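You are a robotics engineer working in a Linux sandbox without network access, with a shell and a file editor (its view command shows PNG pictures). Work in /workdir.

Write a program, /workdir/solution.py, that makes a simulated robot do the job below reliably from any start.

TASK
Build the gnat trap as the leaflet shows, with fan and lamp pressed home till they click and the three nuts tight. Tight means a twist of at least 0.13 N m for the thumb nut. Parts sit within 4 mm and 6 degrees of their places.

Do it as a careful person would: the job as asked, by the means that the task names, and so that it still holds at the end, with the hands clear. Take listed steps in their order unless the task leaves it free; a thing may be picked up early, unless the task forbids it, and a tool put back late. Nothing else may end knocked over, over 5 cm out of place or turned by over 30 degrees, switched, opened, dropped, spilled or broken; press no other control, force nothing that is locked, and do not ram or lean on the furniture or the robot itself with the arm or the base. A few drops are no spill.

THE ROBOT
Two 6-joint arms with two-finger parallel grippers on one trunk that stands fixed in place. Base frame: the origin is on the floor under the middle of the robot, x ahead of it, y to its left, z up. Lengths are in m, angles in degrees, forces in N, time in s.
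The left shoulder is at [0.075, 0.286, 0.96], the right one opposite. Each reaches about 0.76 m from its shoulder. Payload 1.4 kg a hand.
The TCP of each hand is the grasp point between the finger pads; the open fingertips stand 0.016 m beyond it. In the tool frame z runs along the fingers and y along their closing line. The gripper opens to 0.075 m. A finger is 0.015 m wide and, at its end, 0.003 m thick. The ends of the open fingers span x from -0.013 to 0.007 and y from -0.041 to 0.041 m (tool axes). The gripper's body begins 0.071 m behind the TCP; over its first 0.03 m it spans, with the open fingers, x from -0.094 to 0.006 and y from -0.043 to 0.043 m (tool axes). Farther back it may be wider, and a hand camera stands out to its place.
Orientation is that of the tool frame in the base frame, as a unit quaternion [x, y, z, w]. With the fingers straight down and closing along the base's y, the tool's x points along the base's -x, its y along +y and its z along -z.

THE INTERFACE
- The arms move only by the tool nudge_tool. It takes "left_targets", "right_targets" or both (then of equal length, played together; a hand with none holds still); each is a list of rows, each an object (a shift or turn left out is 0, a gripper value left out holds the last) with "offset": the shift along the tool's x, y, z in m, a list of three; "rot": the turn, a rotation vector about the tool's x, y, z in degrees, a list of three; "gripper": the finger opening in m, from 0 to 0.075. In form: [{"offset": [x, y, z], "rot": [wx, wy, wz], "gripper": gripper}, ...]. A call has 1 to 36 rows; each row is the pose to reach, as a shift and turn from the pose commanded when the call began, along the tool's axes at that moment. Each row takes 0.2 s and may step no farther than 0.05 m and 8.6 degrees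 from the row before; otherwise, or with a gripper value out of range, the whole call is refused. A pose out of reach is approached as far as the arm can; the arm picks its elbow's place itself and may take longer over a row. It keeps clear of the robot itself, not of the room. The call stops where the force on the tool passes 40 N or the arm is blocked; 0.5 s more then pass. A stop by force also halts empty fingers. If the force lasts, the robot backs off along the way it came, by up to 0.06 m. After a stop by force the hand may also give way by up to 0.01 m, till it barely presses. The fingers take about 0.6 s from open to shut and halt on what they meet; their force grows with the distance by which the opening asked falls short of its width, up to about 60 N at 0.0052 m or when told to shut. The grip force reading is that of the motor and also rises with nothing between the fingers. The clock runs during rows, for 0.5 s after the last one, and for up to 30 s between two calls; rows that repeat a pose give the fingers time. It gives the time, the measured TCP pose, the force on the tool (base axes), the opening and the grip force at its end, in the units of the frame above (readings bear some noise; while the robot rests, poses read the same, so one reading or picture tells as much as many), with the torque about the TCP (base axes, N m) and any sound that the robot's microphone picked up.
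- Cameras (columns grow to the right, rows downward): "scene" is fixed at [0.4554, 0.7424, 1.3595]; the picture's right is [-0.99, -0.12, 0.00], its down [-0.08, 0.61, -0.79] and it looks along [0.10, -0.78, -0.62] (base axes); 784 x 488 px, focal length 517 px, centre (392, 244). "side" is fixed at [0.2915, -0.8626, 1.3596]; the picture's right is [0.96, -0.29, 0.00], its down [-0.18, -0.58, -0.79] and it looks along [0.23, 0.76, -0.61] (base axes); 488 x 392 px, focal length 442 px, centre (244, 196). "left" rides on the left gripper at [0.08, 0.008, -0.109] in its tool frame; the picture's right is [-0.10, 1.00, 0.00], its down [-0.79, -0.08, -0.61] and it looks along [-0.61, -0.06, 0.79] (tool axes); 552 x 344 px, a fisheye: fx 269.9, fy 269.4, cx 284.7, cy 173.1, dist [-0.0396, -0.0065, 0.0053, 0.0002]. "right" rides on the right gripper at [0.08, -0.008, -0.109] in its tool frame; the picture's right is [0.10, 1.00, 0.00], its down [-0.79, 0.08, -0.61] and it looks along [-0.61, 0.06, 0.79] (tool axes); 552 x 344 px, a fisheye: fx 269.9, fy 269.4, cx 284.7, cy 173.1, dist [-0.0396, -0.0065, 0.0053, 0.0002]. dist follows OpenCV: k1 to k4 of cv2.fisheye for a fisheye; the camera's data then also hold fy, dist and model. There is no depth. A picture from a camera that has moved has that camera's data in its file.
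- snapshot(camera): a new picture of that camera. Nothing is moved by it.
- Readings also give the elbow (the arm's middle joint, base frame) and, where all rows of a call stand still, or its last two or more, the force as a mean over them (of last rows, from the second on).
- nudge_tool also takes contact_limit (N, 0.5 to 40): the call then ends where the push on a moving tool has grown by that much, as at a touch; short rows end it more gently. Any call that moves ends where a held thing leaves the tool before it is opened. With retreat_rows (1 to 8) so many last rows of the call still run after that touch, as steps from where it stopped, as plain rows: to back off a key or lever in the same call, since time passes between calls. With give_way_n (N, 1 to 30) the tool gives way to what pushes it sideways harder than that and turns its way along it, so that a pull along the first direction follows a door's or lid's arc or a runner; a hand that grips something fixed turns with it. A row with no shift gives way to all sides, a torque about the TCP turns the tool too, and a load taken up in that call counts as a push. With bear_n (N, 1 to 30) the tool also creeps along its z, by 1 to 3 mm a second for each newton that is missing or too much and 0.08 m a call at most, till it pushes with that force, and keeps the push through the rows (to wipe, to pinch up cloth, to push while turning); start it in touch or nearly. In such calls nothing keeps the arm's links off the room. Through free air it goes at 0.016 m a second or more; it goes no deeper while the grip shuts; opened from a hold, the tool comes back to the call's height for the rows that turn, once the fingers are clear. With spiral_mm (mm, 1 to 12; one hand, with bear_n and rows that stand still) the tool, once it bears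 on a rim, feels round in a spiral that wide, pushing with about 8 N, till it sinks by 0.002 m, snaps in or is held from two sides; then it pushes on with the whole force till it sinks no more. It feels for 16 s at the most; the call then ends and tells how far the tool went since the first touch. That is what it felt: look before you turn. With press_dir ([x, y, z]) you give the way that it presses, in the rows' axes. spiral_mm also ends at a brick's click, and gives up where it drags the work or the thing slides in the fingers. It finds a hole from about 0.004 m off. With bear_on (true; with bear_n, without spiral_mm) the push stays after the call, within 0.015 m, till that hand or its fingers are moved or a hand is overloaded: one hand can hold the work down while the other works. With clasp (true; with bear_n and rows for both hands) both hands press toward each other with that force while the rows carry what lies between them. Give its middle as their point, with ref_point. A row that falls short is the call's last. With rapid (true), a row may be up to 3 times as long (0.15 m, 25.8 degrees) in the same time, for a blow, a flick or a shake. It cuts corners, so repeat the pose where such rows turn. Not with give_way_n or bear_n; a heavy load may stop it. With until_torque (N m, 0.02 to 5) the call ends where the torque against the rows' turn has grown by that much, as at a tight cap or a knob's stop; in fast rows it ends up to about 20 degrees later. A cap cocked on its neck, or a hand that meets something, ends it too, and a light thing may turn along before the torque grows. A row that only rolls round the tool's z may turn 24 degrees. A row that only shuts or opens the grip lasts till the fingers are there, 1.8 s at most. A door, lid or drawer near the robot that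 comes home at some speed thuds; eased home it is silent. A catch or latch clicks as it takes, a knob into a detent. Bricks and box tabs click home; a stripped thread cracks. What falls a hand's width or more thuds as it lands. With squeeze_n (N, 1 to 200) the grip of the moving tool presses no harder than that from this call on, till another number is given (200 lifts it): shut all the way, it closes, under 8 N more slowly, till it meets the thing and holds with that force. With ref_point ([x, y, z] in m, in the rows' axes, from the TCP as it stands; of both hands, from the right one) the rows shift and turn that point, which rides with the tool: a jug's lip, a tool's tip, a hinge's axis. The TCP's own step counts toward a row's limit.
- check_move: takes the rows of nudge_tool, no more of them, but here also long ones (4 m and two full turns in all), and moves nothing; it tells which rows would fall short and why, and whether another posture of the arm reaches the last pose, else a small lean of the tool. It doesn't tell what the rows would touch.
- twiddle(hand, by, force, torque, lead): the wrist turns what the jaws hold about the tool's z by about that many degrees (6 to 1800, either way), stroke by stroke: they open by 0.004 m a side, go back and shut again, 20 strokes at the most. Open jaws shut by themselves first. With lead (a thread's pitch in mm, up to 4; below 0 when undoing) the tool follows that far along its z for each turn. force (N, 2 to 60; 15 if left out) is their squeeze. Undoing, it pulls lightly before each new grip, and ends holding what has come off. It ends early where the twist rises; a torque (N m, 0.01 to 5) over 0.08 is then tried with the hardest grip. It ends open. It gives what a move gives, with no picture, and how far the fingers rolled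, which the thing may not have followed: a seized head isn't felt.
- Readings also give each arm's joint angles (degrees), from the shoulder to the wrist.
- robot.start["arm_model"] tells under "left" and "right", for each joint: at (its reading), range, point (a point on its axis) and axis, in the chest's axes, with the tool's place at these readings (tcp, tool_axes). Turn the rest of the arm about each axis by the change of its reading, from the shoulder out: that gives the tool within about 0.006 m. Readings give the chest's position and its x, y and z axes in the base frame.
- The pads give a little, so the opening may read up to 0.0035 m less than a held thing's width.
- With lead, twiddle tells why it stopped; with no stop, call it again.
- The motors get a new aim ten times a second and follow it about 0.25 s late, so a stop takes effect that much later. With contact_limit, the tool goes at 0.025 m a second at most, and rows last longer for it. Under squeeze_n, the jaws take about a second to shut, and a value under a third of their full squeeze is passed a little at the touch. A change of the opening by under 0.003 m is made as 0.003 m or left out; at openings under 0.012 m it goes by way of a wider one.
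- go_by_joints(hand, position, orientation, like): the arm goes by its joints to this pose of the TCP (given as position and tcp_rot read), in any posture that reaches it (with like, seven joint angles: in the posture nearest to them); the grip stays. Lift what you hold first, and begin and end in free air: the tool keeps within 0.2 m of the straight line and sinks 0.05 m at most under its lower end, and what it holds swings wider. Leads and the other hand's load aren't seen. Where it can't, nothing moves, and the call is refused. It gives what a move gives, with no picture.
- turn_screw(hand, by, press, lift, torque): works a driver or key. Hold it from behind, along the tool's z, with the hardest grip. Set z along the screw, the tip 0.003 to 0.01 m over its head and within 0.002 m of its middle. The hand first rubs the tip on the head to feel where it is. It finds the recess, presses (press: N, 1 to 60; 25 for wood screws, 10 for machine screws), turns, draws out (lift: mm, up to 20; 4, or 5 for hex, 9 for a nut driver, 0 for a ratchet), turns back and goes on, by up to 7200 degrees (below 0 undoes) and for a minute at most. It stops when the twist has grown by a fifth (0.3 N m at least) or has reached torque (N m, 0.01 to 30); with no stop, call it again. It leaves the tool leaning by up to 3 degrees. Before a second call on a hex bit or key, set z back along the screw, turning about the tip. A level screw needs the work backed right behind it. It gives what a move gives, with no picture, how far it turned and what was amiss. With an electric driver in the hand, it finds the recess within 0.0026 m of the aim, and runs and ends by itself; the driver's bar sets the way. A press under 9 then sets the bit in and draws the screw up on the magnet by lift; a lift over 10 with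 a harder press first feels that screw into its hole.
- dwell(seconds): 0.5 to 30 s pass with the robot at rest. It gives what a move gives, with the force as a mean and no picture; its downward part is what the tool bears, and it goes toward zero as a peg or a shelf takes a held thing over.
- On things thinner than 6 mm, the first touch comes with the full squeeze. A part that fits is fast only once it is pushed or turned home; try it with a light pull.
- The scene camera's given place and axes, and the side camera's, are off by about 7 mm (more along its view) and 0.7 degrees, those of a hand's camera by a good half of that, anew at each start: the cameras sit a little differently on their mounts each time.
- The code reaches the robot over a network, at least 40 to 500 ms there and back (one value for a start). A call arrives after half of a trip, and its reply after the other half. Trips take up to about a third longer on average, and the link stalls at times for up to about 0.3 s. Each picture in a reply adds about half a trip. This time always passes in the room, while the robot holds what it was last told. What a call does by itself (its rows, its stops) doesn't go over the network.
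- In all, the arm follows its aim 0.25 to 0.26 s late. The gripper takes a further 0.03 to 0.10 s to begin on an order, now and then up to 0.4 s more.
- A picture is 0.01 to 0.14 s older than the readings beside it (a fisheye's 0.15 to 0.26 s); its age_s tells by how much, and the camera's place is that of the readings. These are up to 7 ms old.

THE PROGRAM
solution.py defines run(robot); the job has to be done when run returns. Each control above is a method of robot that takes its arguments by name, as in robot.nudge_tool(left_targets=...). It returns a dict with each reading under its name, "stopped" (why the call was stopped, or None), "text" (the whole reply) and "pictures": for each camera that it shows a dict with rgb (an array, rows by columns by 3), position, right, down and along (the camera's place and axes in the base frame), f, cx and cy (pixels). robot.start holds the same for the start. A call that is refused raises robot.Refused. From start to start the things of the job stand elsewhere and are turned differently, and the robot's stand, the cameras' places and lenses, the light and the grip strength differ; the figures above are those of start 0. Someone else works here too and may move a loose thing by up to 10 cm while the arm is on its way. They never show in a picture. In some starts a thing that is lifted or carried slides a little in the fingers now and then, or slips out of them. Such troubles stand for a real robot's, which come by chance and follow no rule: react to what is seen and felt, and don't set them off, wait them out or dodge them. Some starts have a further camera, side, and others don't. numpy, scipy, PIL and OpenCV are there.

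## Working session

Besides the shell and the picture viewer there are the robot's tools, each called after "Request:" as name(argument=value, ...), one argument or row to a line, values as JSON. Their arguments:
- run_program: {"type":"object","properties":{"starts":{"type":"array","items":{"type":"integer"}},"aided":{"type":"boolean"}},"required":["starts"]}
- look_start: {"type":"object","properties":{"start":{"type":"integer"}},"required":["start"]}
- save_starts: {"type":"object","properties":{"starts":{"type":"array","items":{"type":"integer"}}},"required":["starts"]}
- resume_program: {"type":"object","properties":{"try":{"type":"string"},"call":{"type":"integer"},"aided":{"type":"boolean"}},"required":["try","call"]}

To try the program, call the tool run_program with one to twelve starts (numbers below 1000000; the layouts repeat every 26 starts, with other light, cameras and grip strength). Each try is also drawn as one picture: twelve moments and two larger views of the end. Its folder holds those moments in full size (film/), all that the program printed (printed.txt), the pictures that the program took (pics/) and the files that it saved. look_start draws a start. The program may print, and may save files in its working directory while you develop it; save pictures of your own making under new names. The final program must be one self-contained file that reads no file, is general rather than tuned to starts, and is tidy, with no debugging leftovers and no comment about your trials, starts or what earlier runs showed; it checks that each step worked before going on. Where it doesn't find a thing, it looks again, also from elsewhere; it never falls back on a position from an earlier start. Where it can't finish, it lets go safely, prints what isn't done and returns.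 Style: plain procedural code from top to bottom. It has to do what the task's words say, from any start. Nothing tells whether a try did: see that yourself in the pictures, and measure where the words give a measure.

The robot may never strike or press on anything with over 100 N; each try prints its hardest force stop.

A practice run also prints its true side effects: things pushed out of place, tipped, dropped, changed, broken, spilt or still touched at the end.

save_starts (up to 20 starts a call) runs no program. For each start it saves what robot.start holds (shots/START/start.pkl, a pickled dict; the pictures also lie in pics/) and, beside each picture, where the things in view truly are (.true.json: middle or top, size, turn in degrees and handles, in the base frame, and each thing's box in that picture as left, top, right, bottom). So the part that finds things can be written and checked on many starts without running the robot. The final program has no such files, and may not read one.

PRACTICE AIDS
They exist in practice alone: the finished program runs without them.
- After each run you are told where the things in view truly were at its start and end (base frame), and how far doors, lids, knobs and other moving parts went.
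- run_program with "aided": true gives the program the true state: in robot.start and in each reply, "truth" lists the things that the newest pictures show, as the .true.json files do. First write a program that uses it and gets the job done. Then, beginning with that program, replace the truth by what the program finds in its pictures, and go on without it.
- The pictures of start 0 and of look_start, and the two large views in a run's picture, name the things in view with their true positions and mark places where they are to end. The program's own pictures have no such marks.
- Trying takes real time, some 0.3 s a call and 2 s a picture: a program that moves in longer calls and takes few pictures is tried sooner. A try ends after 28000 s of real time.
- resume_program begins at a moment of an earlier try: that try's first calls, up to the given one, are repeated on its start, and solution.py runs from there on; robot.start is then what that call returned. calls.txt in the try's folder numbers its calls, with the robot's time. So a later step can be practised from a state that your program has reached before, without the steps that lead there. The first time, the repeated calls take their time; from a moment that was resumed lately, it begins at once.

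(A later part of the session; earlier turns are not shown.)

```bash
cd /workdir && cat src/a_*.py src/b_*.py src/c_*.py
```

```text
"""Builds the gnat trap as its leaflet shows.

Lengths are in mm and angles in degrees. The world frame is the robot's base frame with z
counted from the table top; a pose is a 4 x 4 matrix.
"""
import itertools
import math
import re
from collections import Counter

import cv2
import numpy as np
from numpy.linalg import inv, norm
from scipy.spatial import ConvexHull
from scipy.spatial.distance import cdist
from scipy.spatial.transform import Rotation

# ------------------------------------------------------------------------------- geometry

X, Y, Z = range(3)


def shift(*offset):
    pose = np.eye(4)
    pose[:3, 3] = np.hstack(offset)
    return pose


def spin(axis, angle):
    pose = np.eye(4)
    i, j = (axis + 1) % 3, (axis + 2) % 3
    pose[i, i] = pose[j, j] = math.cos(math.radians(angle))
    pose[j, i] = math.sin(math.radians(angle))
    pose[i, j] = -pose[j, i]
    return pose


def screw(step):
    """The pose for a shift and a rotation vector, given as six numbers."""
    pose = shift(step[:3])
    pose[:3, :3] = cv2.Rodrigues(np.radians(step[3:]))[0]
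    return pose


def unscrew(pose):
    return np.r_[pose[:3, 3], Rotation.from_matrix(pose[:3, :3]).as_rotvec(degrees=True)]


def apply(pose, points):
    return np.asarray(points) @ pose[:3, :3].T + pose[:3, 3]


def unit(vectors):
    return vectors / (norm(vectors, axis=-1, keepdims=True) + 1e-12)


def bearing(vector):
    return math.degrees(math.atan2(vector[1], vector[0]))


def pointing(heading, pitch, roll=0):
    """Tool axes with the fingers raised by pitch from straight down, toward the heading."""
    return spin(Z, heading) @ spin(Y, -pitch) @ spin(X, roll) @ spin(Y, 180)


def between(start, end, step=20, turn=5):
    """Poses along the straight way from start to end, without the start."""
    way = unscrew(inv(start) @ end)
    count = max(1, math.ceil(max(norm(way[:3]) / step, norm(way[3:]) / turn)))
    return [start @ screw(way * (i + 1) / count) for i in range(count)]


# ------------------------------------------------------------------------------- the arms

TABLE = 720
SIDE = {'left': 1, 'right': -1}
OTHER = {'left': 'right', 'right': 'left'}
SHOULDER = {hand: np.array([60, 300 * side, 960 - TABLE]) for hand, side in SIDE.items()}
LINKS = np.array([[20, 0, 0], [0, 0, 264], [245, 0, 60], [0, 0, -74], [-44, 0, -166.3]])
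LOWEST = np.array([-148, -88, 14, -88, 2, -118])
HIGHEST = np.array([173, 118, 175, 88, 178, 118])


def chain(hand, q, stretch=(0, 0, 0)):
    """Poses of the shoulder, elbow, wrist pitch joint, wrist centre and tool."""
    side = SIDE[hand]
    turns = [spin(Z, -side * q[0]), spin(Y, q[1]), spin(Y, q[2] - 90), spin(Y, q[3] - 90),
             spin(X, side * (q[4] - 90)) @ spin(Z, side * q[5])]
    poses = [shift(SHOULDER[hand])]
    for turn, link, more in zip(turns, LINKS, (0, *stretch, 0)):
        poses.append(poses[-1] @ turn @ shift(link * (1 + more)))
    return poses[1:-1] + [poses[-1] @ spin(Y, 180)]


def joints_for(hand, pose):
    """Joint angles for a tool pose; the elbow's is negative where the pose is too far."""
    side = SIDE[hand]
    wrist = apply(pose, LINKS[4]) - SHOULDER[hand]
    swing = bearing(wrist)
    axes = spin(Z, -swing) @ pose @ spin(Y, 180)
    tilt = math.atan2(axes[0, 2], axes[2, 2])
    out = math.hypot(*wrist[:2]) - 20 + 74 * math.sin(tilt)
    up = wrist[2] + 74 * math.cos(tilt)
    span, upper, fore = math.hypot(out, up), 264, math.hypot(245, 60)
    bend = math.acos(max(-1, min(1, (span ** 2 - upper ** 2 - fore ** 2) / (2 * upper * fore))))
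    lean = math.atan2(out, up) - math.atan2(fore * math.sin(bend), upper + fore * math.cos(bend))
    elbow = bend + math.atan2(60, 245) - max(0, span - upper - fore) / 100
    return np.degrees([-side * math.radians(swing), lean, elbow, tilt + math.pi - lean - elbow,
                       math.pi / 2 - side * math.asin(max(-1, min(1, axes[1, 2]))),
                       side * math.atan2(axes[1, 0], axes[1, 1])])


def slack(q):
    """Degrees left to the nearest joint limit; 2.5 mm left to the full stretch count as one."""
    bend = math.radians(q[2] - LOWEST[2])
    return min(np.delete(q - LOWEST, 2).min(), (HIGHEST - q).min(), 26 * bend ** 2 if bend > 0 else 40 * bend)


# ------------------------------------------------------------------------------- true hand poses

# An arm's errors: joint offsets, joint flex under weight, the shoulder's pose, link lengths,
# the camera's mount, and the joints' play, which changes with every move.
OFFSET, FLEX, STAND, STRETCH = slice(0, 6), slice(6, 10), slice(10, 16), slice(16, 19)
MOUNT, PLAY, ERRORS = slice(19, 25), slice(25, 31), 31
ERROR_SPREAD = np.r_[[2] * 6, 0.1, 0.15, 0.4, 0.4, 5, 5, 8, 0.8, 0.8, 0.1, 0.002, 0.002, 0.002,
                     3, 3, 3, 0.5, 0.5, 0.5, [0.12] * 6]
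CAMERA = {hand: shift(79.7, 8 * side, -108.9) @ spin(Z, 5.6 * side) @ spin(Y, -37.72)
          @ spin(Z, 90) for hand, side in SIDE.items()}


def true_hand(hand, q, errors):
    """The tool's true pose at these joint readings."""
    *joints, tool = chain(hand, q)
    masses = [(1.4, (joints[0] + joints[1])[:3, 3] / 2), (1, (joints[1] + joints[2])[:3, 3] / 2),
              (0.5, joints[2][:3, 3]), (0.4, joints[3][:3, 3]), (0.7, apply(tool, [-35, 0, -110]))]
    axes = [joints[0][:3, Y]] * 3 + [joints[3][:3, X] * SIDE[hand]]
    q = q + errors[OFFSET] + errors[PLAY]
    for i, (joint, axis, first) in enumerate(zip(joints, axes, (0, 1, 3, 4))):
        lever = sum(mass * (place - joint[:3, 3]) for mass, place in masses[first:])
        q[i + 1] += errors[FLEX][i] * (lever[X] * axis[Y] - lever[Y] * axis[X]) / 100
    stand = shift(SHOULDER[hand]) @ screw(errors[STAND]) @ shift(-SHOULDER[hand])
    return stand @ chain(hand, q, errors[STRETCH])[-1]


def true_camera(hand, q, errors):
    return true_hand(hand, q, errors) @ CAMERA[hand] @ screw(errors[MOUNT])


def sensitivity(place, hand, q, errors):
    """How the hand or camera moves in the world for a unit of each error."""
    back = inv(place(hand, q, errors))
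    return np.array([unscrew(place(hand, q, errors + step) @ back)
                     for step in np.eye(ERRORS) * 1e-5]).T / 1e-5


def project(lens, points):
    """Pixels of points given in the camera's frame."""
    across = norm(points[..., :2], axis=-1, keepdims=True) + 1e-9
    angle = np.arctan2(across, points[..., 2:])
    angle = angle * np.polyval([*lens['dist'][::-1], 1], np.minimum(angle, 1.4) ** 2)
    return points[..., :2] / across * angle * [lens['f'], lens['fy']] + [lens['cx'], lens['cy']]


def rays(lens, pixels):
    flat = (pixels - [lens['cx'], lens['cy']]) / [lens['f'], lens['fy']]
    angle = bent = norm(flat, axis=-1, keepdims=True)
    for _ in range(6):
        angle = bent / np.polyval([*lens['dist'][::-1], 1], angle ** 2)
    return np.concatenate([unit(flat) * np.sin(angle), np.cos(angle)], -1)


def features(view, pixels):
    """Rays and looks of the features in a picture that is resampled at these pixels."""
    pixels = pixels.astype(np.float32)
    grey = cv2.remap(view['rgb'].mean(2), pixels, None, cv2.INTER_CUBIC)
    grey = cv2.GaussianBlur(grey, (0, 0), 0.7) - cv2.GaussianBlur(grey, (0, 0), 8)
    grey = 128 + 50 * grey / np.sqrt(cv2.GaussianBlur(grey ** 2, (0, 0), 8) + 4)
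    sift = cv2.SIFT_create(1500, contrastThreshold=0.005, enable_precise_upscale=True)
    points, looks = sift.detectAndCompute(grey.clip(0, 255).astype(np.uint8),
                                          cv2.remap(view['free'], pixels, None, cv2.INTER_NEAREST))
    spots = cv2.remap(pixels, np.float32([[point.pt for point in points]]), None, cv2.INTER_LINEAR)
    return rays(view, spots[0].astype(float)), np.sqrt(looks / looks.sum(1, keepdims=True))


def table_grid(step, height=0):
    along, across = np.arange(220, 860, step), np.arange(-750, 750, step)
    return np.dstack(np.broadcast_arrays(along[:, None], across, height))


def feature_matches(views):
    """For all matched features: the two views' numbers and the two rays."""
    matches = []
    for flatten in (False, True):
        found = []
        for i, view in enumerate(views):
            if flatten:
                table = apply(inv(view['pose']), table_grid(1.25))
                pixels = np.where(norm(table, axis=2, keepdims=True) < 520, project(view, table), -9)
            else:
                pixels = np.dstack(np.indices(view['free'].shape)[::-1])
            ray, looks = features(view, pixels)
            for j, (other_ray, other_looks) in enumerate(found):
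                unlike = 1 - looks @ other_looks.T
                best = unlike.argmin(1)
                first, second = np.partition(unlike, 1, axis=1)[:, :2].T
                good = (unlike.argmin(0)[best] == np.arange(len(best))) & (first < 0.6 * second)
                matches += [(i, j, a, b) for a, b in zip(ray[good], other_ray[best[good]])]
            found.append((ray, looks))
    return [np.array(column) for column in zip(*matches)]


def mismatch(eye_a, ray_a, eye_b, ray_b):
    """In pixels: by how much two rays miss each other, and how far they meet off the table."""
    normal_a, normal_b = np.cross(eye_a - eye_b, ray_a), np.cross(eye_a - eye_b, ray_b)
    miss = (normal_a * ray_b).sum(1) / np.sqrt((normal_a ** 2 + normal_b ** 2).sum(1))
    down_a, down_b = np.maximum(-ray_a[:, 2:], 0.05), np.maximum(-ray_b[:, 2:], 0.05)
    apart = eye_a + ray_a * eye_a[:, 2:] / down_a - eye_b - ray_b * eye_b[:, 2:] / down_b
    along = (apart * unit(np.cross(normal_a, [0, 0, 1]))).sum(1)
    off = along / np.hypot(eye_a[:, 2:] / down_a ** 2, eye_b[:, 2:] / down_b ** 2)[:, 0]
    return 270 * np.r_[miss, np.where(np.minimum(down_a, down_b)[:, 0] > 0.4, off, 1)]


def calibrate(views):
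    """Finds both arms' errors from features seen in several views, and each view's pose.

    Gives the errors, their covariance and the places of the features that agree.
    """
    first, second, ray_a, ray_b = feature_matches(views)
    spread = np.r_[ERROR_SPREAD, ERROR_SPREAD, np.tile(ERROR_SPREAD[PLAY], len(views))]
    slots = [np.r_[np.arange(PLAY.start) + ERRORS * (view['hand'] == 'right'),
                   np.arange(6) + 2 * ERRORS + 6 * i] for i, view in enumerate(views)]
    errors, rows = np.zeros(len(spread)), np.arange(2 * len(first))
    for turn, width in enumerate(np.r_[np.geomspace(25, 0.6, 18), [0.6] * 6]):
        if turn % 6 == 0:
            effect = np.zeros((len(views), 6, len(spread)))
            for view, slot, block in zip(views, slots, effect):
                block[:, slot] = sensitivity(true_camera, view['hand'], view['q'], errors[slot])
        for view, slot in zip(views, slots):
            view['pose'] = true_camera(view['hand'], view['q'], errors[slot])
        poses = np.array([view['pose'] for view in views])

        def seen(number, ray, step=np.zeros(6)):
            moved = (screw(step) @ poses)[number]
            return moved[:, :3, 3], np.einsum('nij,nj->ni', moved[:, :3, :3], ray)

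        a, b = seen(first, ray_a), seen(second, ray_b)
        miss = mismatch(*a, *b)
        slope = np.zeros((len(rows), len(views), 6))
        for k, step in enumerate(np.eye(6) * 1e-4):
            slope[rows, np.tile(first, 2), k] = mismatch(*seen(first, ray_a, step), *b) - miss
            slope[rows, np.tile(second, 2), k] = mismatch(*a, *seen(second, ray_b, step)) - miss
        weight = 1 / (1 + (miss / width) ** 2) ** 2
        weight[len(first):] *= weight[:len(first)] * 0.5
        slope = slope.reshape(len(rows), -1) / 1e-4
        weighted, flat = slope.T * weight / (0.3 + width ** 2), effect.reshape(-1, len(spread))
        covariance = inv(flat.T @ (weighted @ slope) @ flat + np.diag(spread ** -2.0))
        errors -= covariance @ (flat.T @ (weighted @ miss) + errors / spread ** 2)
    normal = np.cross(a[1], b[1])
    depth = (np.cross(b[0] - a[0], b[1]) * normal).sum(1) / (normal ** 2).sum(1)
    points = (a[0] + a[1] * depth[:, None])[(weight[:len(first)] > 0.2) & (norm(normal, axis=1) > 0.15)]
    return errors[:2 * ERRORS], covariance[:2 * ERRORS, :2 * ERRORS], points


# ------------------------------------------------------------------------------- shapes

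UP = np.array([0.0, 0, 1])
ROD_RING, ROD_TOP = 64, 175
WOOD, GREEN, GREY, BLACK, YELLOW, ORANGE, BLUE, VIOLET, GRASS, UNSEEN = range(10)


def steps(low, high, step):
    return np.linspace(low, high, max(2, math.ceil((high - low) / step) + 1))


def circle(radius, step):
    """Directions round the z axis that lie about a step apart at this radius."""
    angle = np.linspace(0, 2 * math.pi, max(6, int(2 * math.pi * radius / step)), endpoint=False)
    return np.c_[np.cos(angle), np.sin(angle), 0 * angle]


def lattice(xs, ys, zs):
    return np.stack(np.meshgrid(xs, ys, zs, indexing='ij'), -1).reshape(-1, 3).astype(float)


def shape(tubes=(), boxes=(), hulls=(), lines=(), fold=0):
    """A solid that stands on its origin and repeats after a turn by fold (0: any turn).

    A tube is (distance from the axis, inner radius, outer radius, bottom, top, colour, whether
    its edges show); off the axis there are three of it. A box is (xs, ys, zs, colour).
    """
    tubes = np.array([(*apply(spin(Z, angle), [ring, 0, 0])[:2], *rest) for ring, *rest in tubes
                      for angle in ((0, 120, 240) if ring else (0,))]).reshape(-1, 8)
    skin, hulls, lines = [np.zeros((0, 4))], list(hulls), list(lines)
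    for x, y, inner, outer, bottom, top, colour, _ in tubes:
        for radius in steps(inner, outer, 6):
            for z in steps(bottom, top, 4) if radius == outer or 0 < inner == radius else (bottom, top):
                skin.append(np.insert(circle(radius, 5) * radius + [x, y, z], 3, colour, axis=1))
    for *sides, colour in boxes:
        hulls.append(lattice(*sides))
        skin.append(np.insert(lattice(*[steps(*side, 6) for side in sides]), 3, colour, axis=1))
        lines += [(a, b) for a in hulls[-1] for b in hulls[-1] if (a == b).sum() == 2 and (a < b).any()]
    skin = np.vstack(skin)
    corners = np.vstack([skin[:, :3]] + hulls)
    return {'tubes': tubes, 'lines': np.array(lines, float), 'fold': fold,
            'skin': skin[:, :3], 'paint': skin[:, 3].astype(int),
            'corners': corners[ConvexHull(corners).vertices], 'bounds': (corners.min(0), corners.max(0)),
            'hulls': [np.unique(ConvexHull(hull).equations.round(6), axis=0) for hull in hulls]}


def path(*points):
    return list(zip(points, points[1:]))


BLADE = path((11, -4.5, 3), (29, -7.5, 1.5), (31.5, -5, 2.5), (31.5, 5, 7.5), (29, 7.5, 8.5), (11, 4.5, 7))
SHAPES = {
    'base': shape([(0, 0, 82, 0, 23, GREEN, 1), (0, 42.5, 45.6, 24, 30, GREEN, 1),
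                   (ROD_RING, 0, 3, 24, ROD_TOP, UNSEEN, 1)], fold=120),
    'roof': shape([(0, 0, 88, 0, 5, GREEN, 1), (0, 0, 38, 5, 10, GREEN, 0),
                   (0, 0, 10.5, 12, 28, BLACK, 1), (0, 0, 12, 28, 33, BLACK, 1),
                   (ROD_RING, 0, 3.6, 0, 5, UNSEEN, 1)], fold=120),
    'duct': shape([(0, 38, 41, 0, 34, GREEN, 1), (0, 0, 11.6, 0, 11, UNSEEN, 1),
                   (0, 0, 1.5, 11, 20, UNSEEN, 0), (ROD_RING, 3.6, 10, 0, 6, GREEN, 1),
                   (49, 0, 8, 0, 6, GREEN, 0)], fold=120),
    'rack': shape([], [((-52, 52), (-75, 75), (0, 10), ORANGE)], fold=180),
    'block': shape([(0, 0, 7, 0, 20, UNSEEN, 1)], [((-25, 25), (-30, 30), (0, 20), ORANGE)], fold=180),
    'leaflet': shape([], [((0, 40), (-235, 235), (0, 320), UNSEEN)]),
    'grid': shape([(0, 37.8, 46, 0, 9, GREY, 1), (0, 6.9, 13, 9, 24, GREY, 1),
                   (0, 13, 37.8, 7, 9, UNSEEN, 0)]),
    'cup': shape([(0, 38, 41, 0, 40, GREY, 1), (0, 13.2, 16.6, 4, 10.5, GREY, 1),
                  (0, 0, 38, 0, 4, GREY, 0)]),
    'rotor': shape([(0, 0, 8, 0, 20, BLUE, 1), (0, 8, 28, 4, 6, BLUE, 0), (0, 8, 32, 0, 10, UNSEEN, 0)],
                   lines=[apply(spin(Z, 72 * i), line) for i in range(5) for line in BLADE], fold=72),
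    'lamp': shape([(0, 0, 10, 21, 47, VIOLET, 1), (0, 0, 11, 13, 21, UNSEEN, 1),
                   (0, 0, 6, 0, 13, YELLOW, 1)]),
    'lure': shape([(0, 0, 12.5, 0, 24, YELLOW, 1)]),
    'nut': shape([(0, 3.3, 11, 0, 12, YELLOW, 1)]),
    'long': shape([(0, 3.4, 8, 0, 88, BLACK, 1)]),
    'short': shape([(0, 3.4, 8, 0, 44, GREY, 1)]),
}
SHAPES['rotor']['tubes'] = SHAPES['rotor']['tubes'][:1]

# A finger, from its pad outward; its sections are (far edge, thickness, z).
SECTIONS = [(-4, 2.6, 16), (-21, 5.1, 0), (-35, 7.7, -14), (-55, 16, -32), (-92, 22, -46), (-92, 24, -70)]
FINGER = shape(hulls=[np.vstack([lattice((x, 6.5), (0, y), [z]) for x, y, z in SECTIONS[i:j]])
                      for i, j in ((0, 2), (1, 3), (2, 4), (3, 6))],
               lines=path((6, 2.9, 12), (6, 5.1, 0), (6, 7.7, -14), (6, 21, -45))
               + path((-6, 0.6, 14), (-21, 0.9, 0), (-40, 2.4, -20)))
PALM = shape(hulls=[lattice((-94, 7), (-43, 43), (-86, -59)),
                    np.vstack([circle(31, 24) * 31 + [-44, 0, z] for z in (-80, -197)]),
                    lattice((-15, 20), (-8, 8), (-126, -114))])
STALK = shape(hulls=[lattice((20, 80), (-12, 12), (-126, -114)),
                     np.vstack([lattice([x], (-22, 22), [z]) for x, z in
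                                ((72, -104), (90, -101), (104, -122), (90, -138), (72, -136))])])


def hand_bodies(pose, gap):
    finger = shift(0, gap / 2, 0)
    return [(FINGER, pose @ finger), (FINGER, pose @ np.diag([1, -1, 1, 1]) @ finger),
            (PALM, pose), (STALK, pose)]


def distance(solid, points):
    """How far each point lies outside the solid, at least."""
    tubes = solid['tubes']
    radial = norm(points[:, None, :2] - tubes[:, :2], axis=2)
    across = np.maximum(radial - tubes[:, 3], np.where(tubes[:, 2] > 0, tubes[:, 2] - radial, -99))
    along = np.maximum(tubes[:, 4] - points[:, 2:], points[:, 2:] - tubes[:, 5])
    faces = [(planes[:, :3] @ points.T + planes[:, 3:]).max(0) for planes in solid['hulls']]
    return np.vstack([np.maximum(across, along).T] + faces).min(0)


def blocked(solid, points, eye, margin):
    """Whether the solid, grown by the margin, lies between each point and the eye."""
    way = eye - points + 1e-9
    x, y, inner, outer, bottom, top = solid['tubes'].T[:6, :, None]
    ends = (np.array([bottom - margin, top + margin]) - points[:, Z]) / way[:, Z]
    enter, leave = ends.min(0).clip(0, 1), ends.max(0).clip(0, 1)
    x, y = points[:, X] - x, points[:, Y] - y
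    nearest = -(x * way[:, X] + y * way[:, Y]) / (way[:, :2] ** 2).sum(1)
    radial = [np.hypot(x + at * way[:, X], y + at * way[:, Y])
              for at in (enter, leave, nearest.clip(enter, leave))]
    hit = ((enter < leave) & (radial[2] < outer + margin)
           & (np.maximum(*radial[:2]) > inner - margin)).any(0)
    for planes in solid['hulls']:
        rate = planes[:, :3] @ way.T + 1e-12
        at = (margin - planes[:, 3:] - planes[:, :3] @ points.T) / rate
        hit |= np.where(rate < 0, at, 0).max(0).clip(0) < np.where(rate > 0, at, 1).min(0).clip(max=1)
    return hit


def hidden(bodies, points, eye, margin):
    hit = np.zeros(len(points), bool)
    for solid, pose in bodies:
        hit |= blocked(solid, apply(inv(pose), points), apply(inv(pose), eye), margin)
    return hit


def outline(solid, eye):
    """Points on the edges that show from the eye, with their tangents and outward directions."""
    edges = []
    for x, y, inner, outer, bottom, top, *_ in solid['tubes'][solid['tubes'][:, 7] > 0]:
        step = norm(eye - [x, y, (bottom + top) / 2]) / 90
        for radius, sign in ((outer, 1), (inner, -1))[:1 + (inner > 0)]:
            radial = circle(radius, max(step, math.sqrt(step * radius / 5)))
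            edges += [(radial * radius + [x, y, z], np.cross(UP, radial), sign * radial + up * UP)
                      for z, up in ((bottom, -1), (top, 1))]
        away = norm(eye[:2] - [x, y])
        for side in (-1, 1) if away > outer and top - bottom > 7 else ():
            radial = spin(Z, bearing(eye[:2] - [x, y]) + side * math.degrees(math.acos(outer / away)))[:3, X]
            heights = steps(bottom + 1.5, top - 1.5, step ** 2 * 90 / away)
            edges.append((radial * outer + [x, y, 0] + np.outer(heights, UP), UP, radial))
    for a, b in solid['lines']:
        count = math.ceil(norm(b - a) / norm(eye - a) * 70)
        edges.append((a + np.outer(np.arange(count) + 0.5, b - a) / count, unit(b - a), 0))
    return [np.vstack(column) for column in zip(*[np.broadcast_arrays(*edge) for edge in edges])]
```

```bash
cd /workdir && cat src/d_*.py src/e_*.py src/f_*.py
```

```text
# ------------------------------------------------------------------------------- fitting shapes to pictures

RANDOM = np.random.default_rng(0)


def sample(image, pixels, method=cv2.INTER_LINEAR, outside=0):
    """The image's values at pixels of any array shape."""
    flat = pixels.reshape(-1, 2).astype(np.float32)
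    padded = np.pad(flat, ((0, 1024 - len(flat) % 1024), (0, 0))).reshape(-1, 1024, 2)
    values = cv2.remap(image, padded, None, method, borderValue=outside)
    return values.reshape(-1, *image.shape[2:])[:len(flat)].reshape(pixels.shape[:-1] + image.shape[2:])


def prepare(view, margin):
    """Adds to a picture its colour gradients and the mask of what its own hand leaves free."""
    height, width = view['rgb'].shape[:2]
    ray = rays(view, np.dstack(np.meshgrid(np.arange(1, width, 3), np.arange(1, height, 3))))
    covered = hidden(view['own'], apply(view['pose'], ray.reshape(-1, 3) * 400), view['pose'][:3, 3], margin)
    free = ~covered.reshape(ray.shape[:2]) & (ray[..., Z] > 0.53)
    view['free'] = np.pad(free.repeat(3, 0).repeat(3, 1)[2:height - 2, 2:width - 2], 2).astype(np.uint8)
    smooth = cv2.GaussianBlur(np.sqrt(view['rgb'] + np.float32(20)), (0, 0), 0.6)
    view['slopes'] = [cv2.Scharr(smooth, -1, dx, 1 - dx, scale=1 / 32) for dx in (1, 0)]


def contrast(view, pixels, normals):
    """How strongly the picture changes along the normals, and not across them."""
    gx, gy = [sample(slope, pixels, cv2.INTER_CUBIC) for slope in view['slopes']]
    nx, ny = normals[..., :1], normals[..., 1:]
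    return norm(gx * nx + gy * ny, axis=-1) - 0.5 * norm(gy * nx - gx * ny, axis=-1)


def in_picture(view, points):
    seen = apply(inv(view['pose']), points)
    pixels = project(view, seen)
    return pixels, (sample(view['free'], pixels, cv2.INTER_NEAREST) > 0) & (seen[..., Z] > 0)


def visible_edges(view, solid, pose, others):
    """The solid's edge points that the view shows, as pixels with their normals, with how far
    they move for a small move of the solid, and how far for a swelling of it."""
    eye = view['pose'][:3, 3]
    points, tangents, outward = outline(solid, apply(inv(pose), eye))
    placed = apply(pose, points)
    shown = in_picture(view, placed)[1] & ~blocked(solid, points, apply(inv(pose), eye), -0.1)
    shown[shown] = ~hidden(others, placed[shown], eye, 0.8)
    points, tangents, outward = points[shown], tangents[shown], outward[shown]
    to_camera = inv(view['pose']) @ pose
    pixels = project(view, apply(to_camera, points))
    rate = np.stack([project(view, apply(to_camera, points + step)) - pixels
                     for step in np.eye(3) * 0.01], -1) / 0.01
    normals = unit(np.einsum('nij,nj->ni', rate, tangents))[:, ::-1] * [-1, 1]
    motion = np.concatenate([rate, np.radians(np.cross(points[:, None], rate))], -1)
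    swell = np.einsum('ni,nij,nj->n', normals, rate, outward) / norm(rate[:, 0], axis=1)
    return pixels, normals, motion, swell


def fit(solid, pose, spread, views, others):
    """Fits a solid to the edges in the views, given the covariance of its pose about its own axes.

    Gives the information matrix and vector of the measured move, the share of edge points that
    found an edge, and their number.
    """
    def edges(move):
        return [(view, *visible_edges(view, solid, pose @ screw(move), others)) for view in views]

    move, seen = np.zeros(6), edges(np.zeros(6))
    count = sum(len(pixels) for _, pixels, *_ in seen)
    if count < 10:
        return np.zeros((6, 6)), move, 0, 0
    values, vectors = np.linalg.eigh(spread)
    root, best = vectors * np.sqrt(values.clip(0)), np.zeros(6)
    doubt = max(np.abs(motion @ root).max(initial=0) for *_, motion, _ in seen)
    for width in [width for width in (1.3, 0.5, 0.2) if width * doubt > 0.7]:
        trials = np.vstack([best, best + width * RANDOM.normal(size=(500, 6))])
        scores, every = [], slice(None, None, math.ceil(count / 130))
        for view, pixels, normals, motion, _ in seen:
            moved = pixels[every] + np.tensordot(trials @ root.T, motion[every], (1, 2))
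            scores.append(np.tanh(contrast(view, moved, normals[every]).clip(0) / 0.35))
        best = trials[np.argmax(min(count, 60) * np.hstack(scores).mean(1) - 0.4 * (trials ** 2).sum(1))]
        move = root @ best
    offsets = np.arange(-2.5, 2.6, 0.25)
    for width in (1.5, 1, 0.7):
        rows, misses, strengths = [], [], []
        for view, pixels, normals, motion, swell in edges(move) if move.any() else seen:
            profile = contrast(view, pixels[:, None] + offsets[:, None] * normals[:, None], normals[:, None])
            left, middle, right = profile[:, :-2], profile[:, 1:-1], profile[:, 2:]
            peaks = np.tanh(middle / 0.35) * ((middle > left) & (middle >= right) & (middle > 0.05))
            peak = np.arange(len(pixels)), (peaks / (1 + (offsets[1:-1] / width) ** 2)).argmax(1)
            vertex = (left - right) / np.minimum(left + right - 2 * middle, -1e-9) / 2
            misses.append(offsets[1:-1][peak[1]] + 0.25 * vertex[peak].clip(-1, 1))
            rows.append(np.c_[np.einsum('ni,nij->nj', normals, motion), swell])
            strengths.append(peaks[peak])
        rows, misses, strengths = np.vstack(rows), np.hstack(misses), np.hstack(strengths)
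        left_over = misses
        for _ in range(3):
            weights = strengths / (1 + (left_over / width) ** 2) ** 2
            weighted = rows.T * weights / (0.45 ** 2 * max(1, weights.sum() / 25 / len(views)))
            matrix, vector = weighted @ rows, weighted @ (misses + rows[:, :6] @ move)
            swelling = matrix[6] / (matrix[6, 6] + 0.4 ** -2)
            matrix, vector = matrix - np.outer(swelling, matrix[6]), vector - swelling * vector[6]
            better = spread @ np.linalg.solve(np.eye(6) + matrix[:6, :6] @ spread, vector[:6])
            swollen = (vector[6] - matrix[6, :6] @ better) * 0.4 ** 2
            left_over = misses - rows @ np.r_[better - move, swollen]
        move = better
    support = np.sum((strengths > 0.3) & (np.abs(left_over) < 0.9)) / max(1, len(misses))
    return matrix[:6, :6], vector[:6], support, len(misses)


# ------------------------------------------------------------------------------- finding things

# Each colour's tone beside that of the table: log red/green, log blue/yellow, log brightness.
TONES = np.array([(0, 0, -0.1), (-0.16, -0.12, -0.5), (-0.04, 0.1, 0.1), (-0.03, 0.08, -1.1),
                  (0.13, -0.75, 0), (0.2, -0.35, 0.1), (-0.4, 0.65, -0.1), (0.25, 0.6, 0),
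                  (-0.08, -0.33, -0.3)])
LEVELS = np.array([1, 4, 8, 12, 16, 20, 24, 32, 40, 48, 64, 80, 96])
CELL = 3
RACK = (52, 75)
SIZES = [('base', 'roof', 'duct', 'rack'), ('block', 'grid', 'cup', 'rotor'),
         ('lamp', 'lure', 'nut', 'long', 'short')]
KINDS = [kind for size in SIZES for kind in size] + ['nut', 'long', 'short'] * 2
SPACERS = ('short', 'long')


def tones(view):
    red, green, blue = np.log(cv2.GaussianBlur(view['rgb'] + np.float32(8), (0, 0), 1)).transpose(2, 0, 1)
    return np.dstack([red - green, blue - (red + green) / 2, (red + green + blue) / 3])


def table_tone(views):
    found = []
    for view in views:
        pixels, shown = in_picture(view, lattice(steps(400, 700, 9), steps(-500, 500, 9), [0]))
        found.append(sample(tones(view), pixels[shown]))
    return np.median(np.vstack(found), 0)


def paint(view, table):
    """Names each pixel's colour, given the table's tone in this camera."""
    tone = tones(view) - table.astype(np.float32)
    wooden = (norm(tone[..., :2] * [2, 1], axis=2) < 0.03) & (view['free'] > 0)
    if wooden.sum() > 3000:
        tone[..., 2] -= np.median(tone[wooden, 2])
    unlike = [(((tone - colour) * np.float32([2, 1, 0.13])) ** 2).sum(2) for colour in TONES.astype(np.float32)]
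    view['colours'] = np.argmin(unlike, 0).astype(np.uint8)


def colour_votes(views):
    """For each cell of the space over the table, the share of views that see each colour there."""
    votes = np.zeros((UNSEEN, len(LEVELS), *table_grid(CELL).shape[:2]), np.float32)
    for view in views:
        for level, height in enumerate(LEVELS):
            cells = table_grid(CELL, height)
            near = np.nonzero(norm(cells - view['pose'][:3, 3], axis=2) < 560)
            pixels, shown = in_picture(view, cells[near])
            votes[(sample(view['colours'], pixels, cv2.INTER_NEAREST), level, *near)] += shown
    return votes / (votes.sum(0) + 0.2)


def lies(pose):
    return pose[Z, Z] < 0.5


def postures(kind):
    """The ways in which the kind may rest on the table, each as a list of turned poses."""
    solid = SHAPES[kind]
    ways = [[spin(Z, angle) for angle in range(0, solid['fold'] if kind in ('duct', 'rack', 'block') else 1, 12)]]
    if kind in ('lamp', 'short', 'long', 'lure'):
        radius, _, length = solid['skin'].max(0)
        ways.append([spin(Z, angle) @ shift(-length / 2, 0, radius) @ spin(Y, 90)
                     for angle in range(0, 360 if kind == 'lamp' else 180, 15)])
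    return ways


def colour_matches(kind, poses, votes, taken):
    """Poses in the free cells where the kind's colours fill its shape and end there, best first."""
    solid = SHAPES[kind]
    skin, colours = [solid[key][solid['paint'] != UNSEEN] for key in ('skin', 'paint')]
    padded = np.pad(votes, ((0, 0), (0, 0), (40, 40), (40, 40)))

    def share(points, colours):
        probes = RANDOM.permutation(np.flatnonzero(points[:, Z] > 1))[:120]
        levels = np.abs(points[probes, 2:] - LEVELS).argmin(1)
        return sum(padded[colour, level, i:, j:][:len(taken), :taken.shape[1]] for colour, level, (i, j)
                   in zip(colours[probes], levels, np.rint(points[probes, :2] / CELL + 40).astype(int))) / len(probes)

    def score(pose):
        points = apply(pose, skin)
        edges = ConvexHull(points[:, :2]).equations
        depth = points[:, :2] @ edges[:, :2].T + edges[:, 2]
        halo, rim = points + edges[depth.argmax(1)] * [9, 9, 0], depth.max(1) > -2
        return share(points, colours) - share(halo[rim], colours[rim])

    scores = np.array([score(pose) for pose in poses])
    best = np.where(taken, 0, scores.max(0))
    peaks = np.argwhere((best == cv2.dilate(best, np.ones((13, 13)))) & (best > 0.05))
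    return sorted([(best[i, j], shift(table_grid(CELL)[i, j]) @ poses[scores[:, i, j].argmax()])
                   for i, j in peaks], key=lambda match: -match[0])


def resting_spread(pose, slide, turn, rock=1):
    """The covariance, about its own axes, of a thing that may have slid and turned on the table."""
    axes = np.kron(np.eye(2), pose[:3, :3])
    tilt = 0.05 if pose[Z, Z] > 0.9 else 1.5
    return axes.T @ np.diag([slide, slide, rock * (0.2 + tilt / 2), rock * tilt, rock * tilt, turn]) ** 2 @ axes


def settle(kind, pose, views, others):
    """Brings a rough pose onto the edges in the views; also gives the share that found an edge."""
    solid = SHAPES[kind]
    views = sorted([view for view in views if in_picture(view, apply(pose, solid['skin'][::7]))[1].mean() > 0.3],
                   key=lambda view: norm((view['pose'] - pose)[:3, 3]))[:6]

    def sharpness(turned):
        return np.mean(np.tanh(np.hstack([[0]] + [contrast(view, *visible_edges(view, solid, turned, others)[:2])
                                                  for view in views]).clip(0) / 0.35))

    for slide in (8, 2, 1):
        if slide == 2 and kind in ('base', 'roof', 'rotor'):
            pose = max((pose @ spin(Z, angle) for angle in range(0, solid['fold'], 3)), key=sharpness)
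        spread = resting_spread(pose, slide, 1 + slide)
        matrix, vector, support, count = fit(solid, pose, spread, views, others)
        pose = pose @ screw(spread @ np.linalg.solve(np.eye(6) + matrix @ spread, vector))
    return pose, support * count / (count + 10)


def search(kinds, views, known, hints):
    """Finds things of these kinds beside the known ones, by their colours and at the hinted poses.
    Known things, hints and finds are each a kind with a pose."""
    def wanted(kind):
        return [other for other, _ in found].count(kind) < kinds.count(kind)

    def take(kind, pose):
        apart = [norm(apply(place, SHAPES[other]['skin'].mean(0)) - apply(pose, SHAPES[kind]['skin'].mean(0)))
                 for other, place in found if other != 'rack']
        if wanted(kind) and min(apart, default=99) > (15 if kind in SIZES[-1] else 40):
            found.append((kind, pose))

    def off_rack(points):
        racks = [pose for kind, pose in found if kind == 'rack'] or [shift(0, 0, 0)]
        return (np.abs(apply(inv(racks[0]), points)[..., :2]) - RACK).max(-1)

    votes, cells, found = colour_votes(views), table_grid(CELL), []
    for size in SIZES:
        bodies, doubtful = [(SHAPES[kind], pose) for kind, pose in known + found], []
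        taken = np.uint8(np.hypot(cells[..., X] - 60, np.abs(cells[..., Y]) - 300) > 770)
        for kind, pose in known + found:
            if kind != 'rack' and pose[Z, 3] < 20:
                corners = (apply(pose, SHAPES[kind]['skin']) - cells[0, 0])[:, 1::-1] / CELL
                cv2.fillConvexPoly(taken, cv2.convexHull(np.int32(np.rint(corners))), 1)
        if size is SIZES[-1]:
            # Against the orange rack, grey looks like wood.
            votes[GREY] += votes[WOOD] * (off_rack(cells) < 0)
        for kind in filter(wanted, size):
            trials = [(0.45, pose) for other, pose in hints if other == kind]
            matches = [match for poses in postures(kind) for match in colour_matches(kind, poses, votes, taken)]
            for score, pose in sorted(matches, key=lambda match: -match[0])[:4 + 10 * kinds.count(kind)]:
                off = off_rack(pose[:3, 3])
                trials += [(score, pose)] * int(off > -9) + [(score, shift(0, 0, 10) @ pose)] * int(off < 9)
            for score, pose in trials:
                if wanted(kind):
                    pose, support = settle(kind, pose, views, bodies)
                    # The gaps between the planks look much like lying spacers.
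                    score = support + score / 3 - 0.1 * (kind in SPACERS and lies(pose))
                    note('  find', kind, score, pose[:3, 3], pose[Z, Z]) if score > 0.55 else 0
                    if score > 0.85:
                        take(kind, pose)
                    elif score > 0.68:
                        doubtful.append((score, kind, pose))
        for _, kind, pose in sorted(doubtful, key=lambda find: -find[0]):
            take(kind, pose)
    return found


def leaflet_pose(points):
    """The pose of the leaning board on which most features above the far table lie."""
    points = points[(np.abs(points - [850, 0, 170]) < [200, 650, 150]).all(1)]
    triples = RANDOM.choice(points, (500, 3))
    normals = unit(np.cross(triples[:, 1] - triples[:, 0], triples[:, 2] - triples[:, 0]))
    on = ((np.abs(np.einsum('tpi,ti->tp', points - triples[:, :1], normals)) < 3)
          & (np.abs(np.abs(normals[:, 2:]) - 0.5) < 0.2))
    best = on.sum(1).argmax()
    back = normals[best] * np.sign(normals[best, X])
    pose = spin(Z, bearing(back)) @ spin(Y, -math.degrees(math.asin(back[Z])))
    low, high = np.percentile(apply(inv(pose), points[on[best]]), (1, 99), axis=0)
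    pose = pose @ shift((low + high) / 2)
    return pose @ shift(0, 0, -pose[Z, 3] / pose[Z, Z])
# ------------------------------------------------------------------------------- what is known

# A Kalman filter holds both arms' errors and each thing's pose. A thing is 'on' the table
# (None), a hand or the base, and its pose counts from there.
ARM = {'left': slice(0, ERRORS), 'right': slice(ERRORS, 2 * ERRORS)}
BELIEF = {'errors': np.zeros(2 * ERRORS), 'spread': np.diag(np.tile(ERROR_SPREAD, 2) ** 2)}
THINGS, JOINTS, NOW = {}, {}, {}
SEATED = np.diag([0.8, 0.8, 0.5, 0.4, 0.4, 0.5]) ** 2
BACKLASH = np.array([0.08, 0, 0, 0, 0.04, 0])


def adjoint(pose):
    """Turns a small move about the pose's own axes into the same move about the world's."""
    matrix = np.kron(np.eye(2), pose[:3, :3])
    matrix[:3, 3:] = np.radians(np.cross(pose[:3, 3], pose[:3, :3].T).T)
    return matrix


def place_of(name):
    if name is None:
        return np.eye(4)
    if name in SIDE:
        return true_hand(name, JOINTS[name], BELIEF['errors'][ARM[name]])
    return place_of(THINGS[name]['on']) @ THINGS[name]['pose']


def solid_of(name):
    return SHAPES[THINGS[name]['kind']]


def gap_of(hand):
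    return NOW[hand + '_finger_gap'] * 1000


def drift(name, place=true_hand):
    """How a hand or thing moves in the world for a unit of each unknown of the filter."""
    rows = np.zeros((6, len(BELIEF['spread'])))
    if name in SIDE:
        rows[:, ARM[name]] = sensitivity(place, name, JOINTS[name], BELIEF['errors'][ARM[name]])
    elif name is not None:
        rows[:, THINGS[name]['slot']] = adjoint(place_of(name))
        rows += drift(THINGS[name]['on'])
    return rows


def note_joints(hand, q):
    """Takes a new reading of the joints; the farther they have moved, the less is known of their play."""
    q = np.clip(JOINTS[hand], q - BACKLASH, q + BACKLASH)
    slots = np.arange(2 * ERRORS)[ARM[hand]][PLAY]
    kept = math.exp(-(np.abs(q - JOINTS[hand]).max() + 0.2) / 12)
    BELIEF['errors'][slots] *= kept
    BELIEF['spread'][slots] *= kept
    BELIEF['spread'][:, slots] *= kept
    BELIEF['spread'][slots, slots] += (1 - kept ** 2) * ERROR_SPREAD[PLAY] ** 2
    JOINTS[hand] = q


def put(name, pose, on, spread):
    """Forgets where a thing was, and takes it to be at this pose on its support."""
    if name not in THINGS:
        size = len(BELIEF['spread'])
        THINGS[name] = {'kind': name.split()[0], 'slot': slice(size, size + 6)}
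        BELIEF['spread'] = np.pad(BELIEF['spread'], (0, 6))
    slot = THINGS[name]['slot']
    THINGS[name].update(pose=pose, on=on)
    BELIEF['spread'][slot] = BELIEF['spread'][:, slot] = 0
    BELIEF['spread'][slot, slot] = spread


def looseness(name, slide, turn):
    """The covariance of a thing's having shifted and turned by about so much on its support."""
    if THINGS[name]['on'] is None:
        return resting_spread(THINGS[name]['pose'], slide, turn, 0)
    return np.diag(np.repeat([slide, turn], 3) ** 2.0)


def loosen(name, slide, turn):
    slot = THINGS[name]['slot']
    BELIEF['spread'][slot, slot] += looseness(name, slide, turn)


def correct(rows, matrix, vector):
    """Takes in a measurement of what the rows give, as an information matrix and vector."""
    spread = BELIEF['spread']
    gain = spread @ rows.T @ inv(np.eye(len(rows)) + matrix @ rows @ spread @ rows.T)
    step = gain @ vector
    spread -= gain @ matrix @ rows @ spread
    spread[:] = (spread + spread.T) / 2
    BELIEF['errors'] += step[:2 * ERRORS]
    for thing in THINGS.values():
        thing['pose'] = thing['pose'] @ screw(step[thing['slot']])


def measure(view, name):
    """Corrects the filter by a thing's edges in a view.

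    Gives True or False for whether it is where it was thought to be, None if the view cannot tell.
    """
    hand, pose, solid = view['hand'], place_of(name), solid_of(name)
    view['pose'] = true_camera(hand, JOINTS[hand], BELIEF['errors'][ARM[hand]])
    eye = view['pose'][:3, 3]
    others = [(solid_of(other), place_of(other)) for other in THINGS if other != name
              and norm(place_of(other)[:3, 3] - eye) < norm(pose[:3, 3] - eye) + 200]
    others += hand_bodies(place_of(OTHER[hand]), gap_of(OTHER[hand]))
    rows = inv(adjoint(pose)) @ (drift(name) - drift(hand, true_camera))
    rows[5] *= solid['fold'] > 0
    spread = rows @ BELIEF['spread'] @ rows.T
    matrix, vector, support, count = fit(solid, pose, spread, [view], others)
    if count < 14:
        return None
    if support < 0.5 and THINGS[name]['on'] in (None, *SIDE):
        wider = fit(solid, pose, spread + looseness(name, 6, 7), [view], others)
        if wider[2] > max(0.55, support + 0.2) and wider[3] > count / 2:
            loosen(name, 6, 7)
            matrix, vector, support, count = wider
    if support > 0.45:
        correct(rows, matrix, vector)
    return None if 0.3 < support <= 0.45 else bool(support > 0.45)
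```

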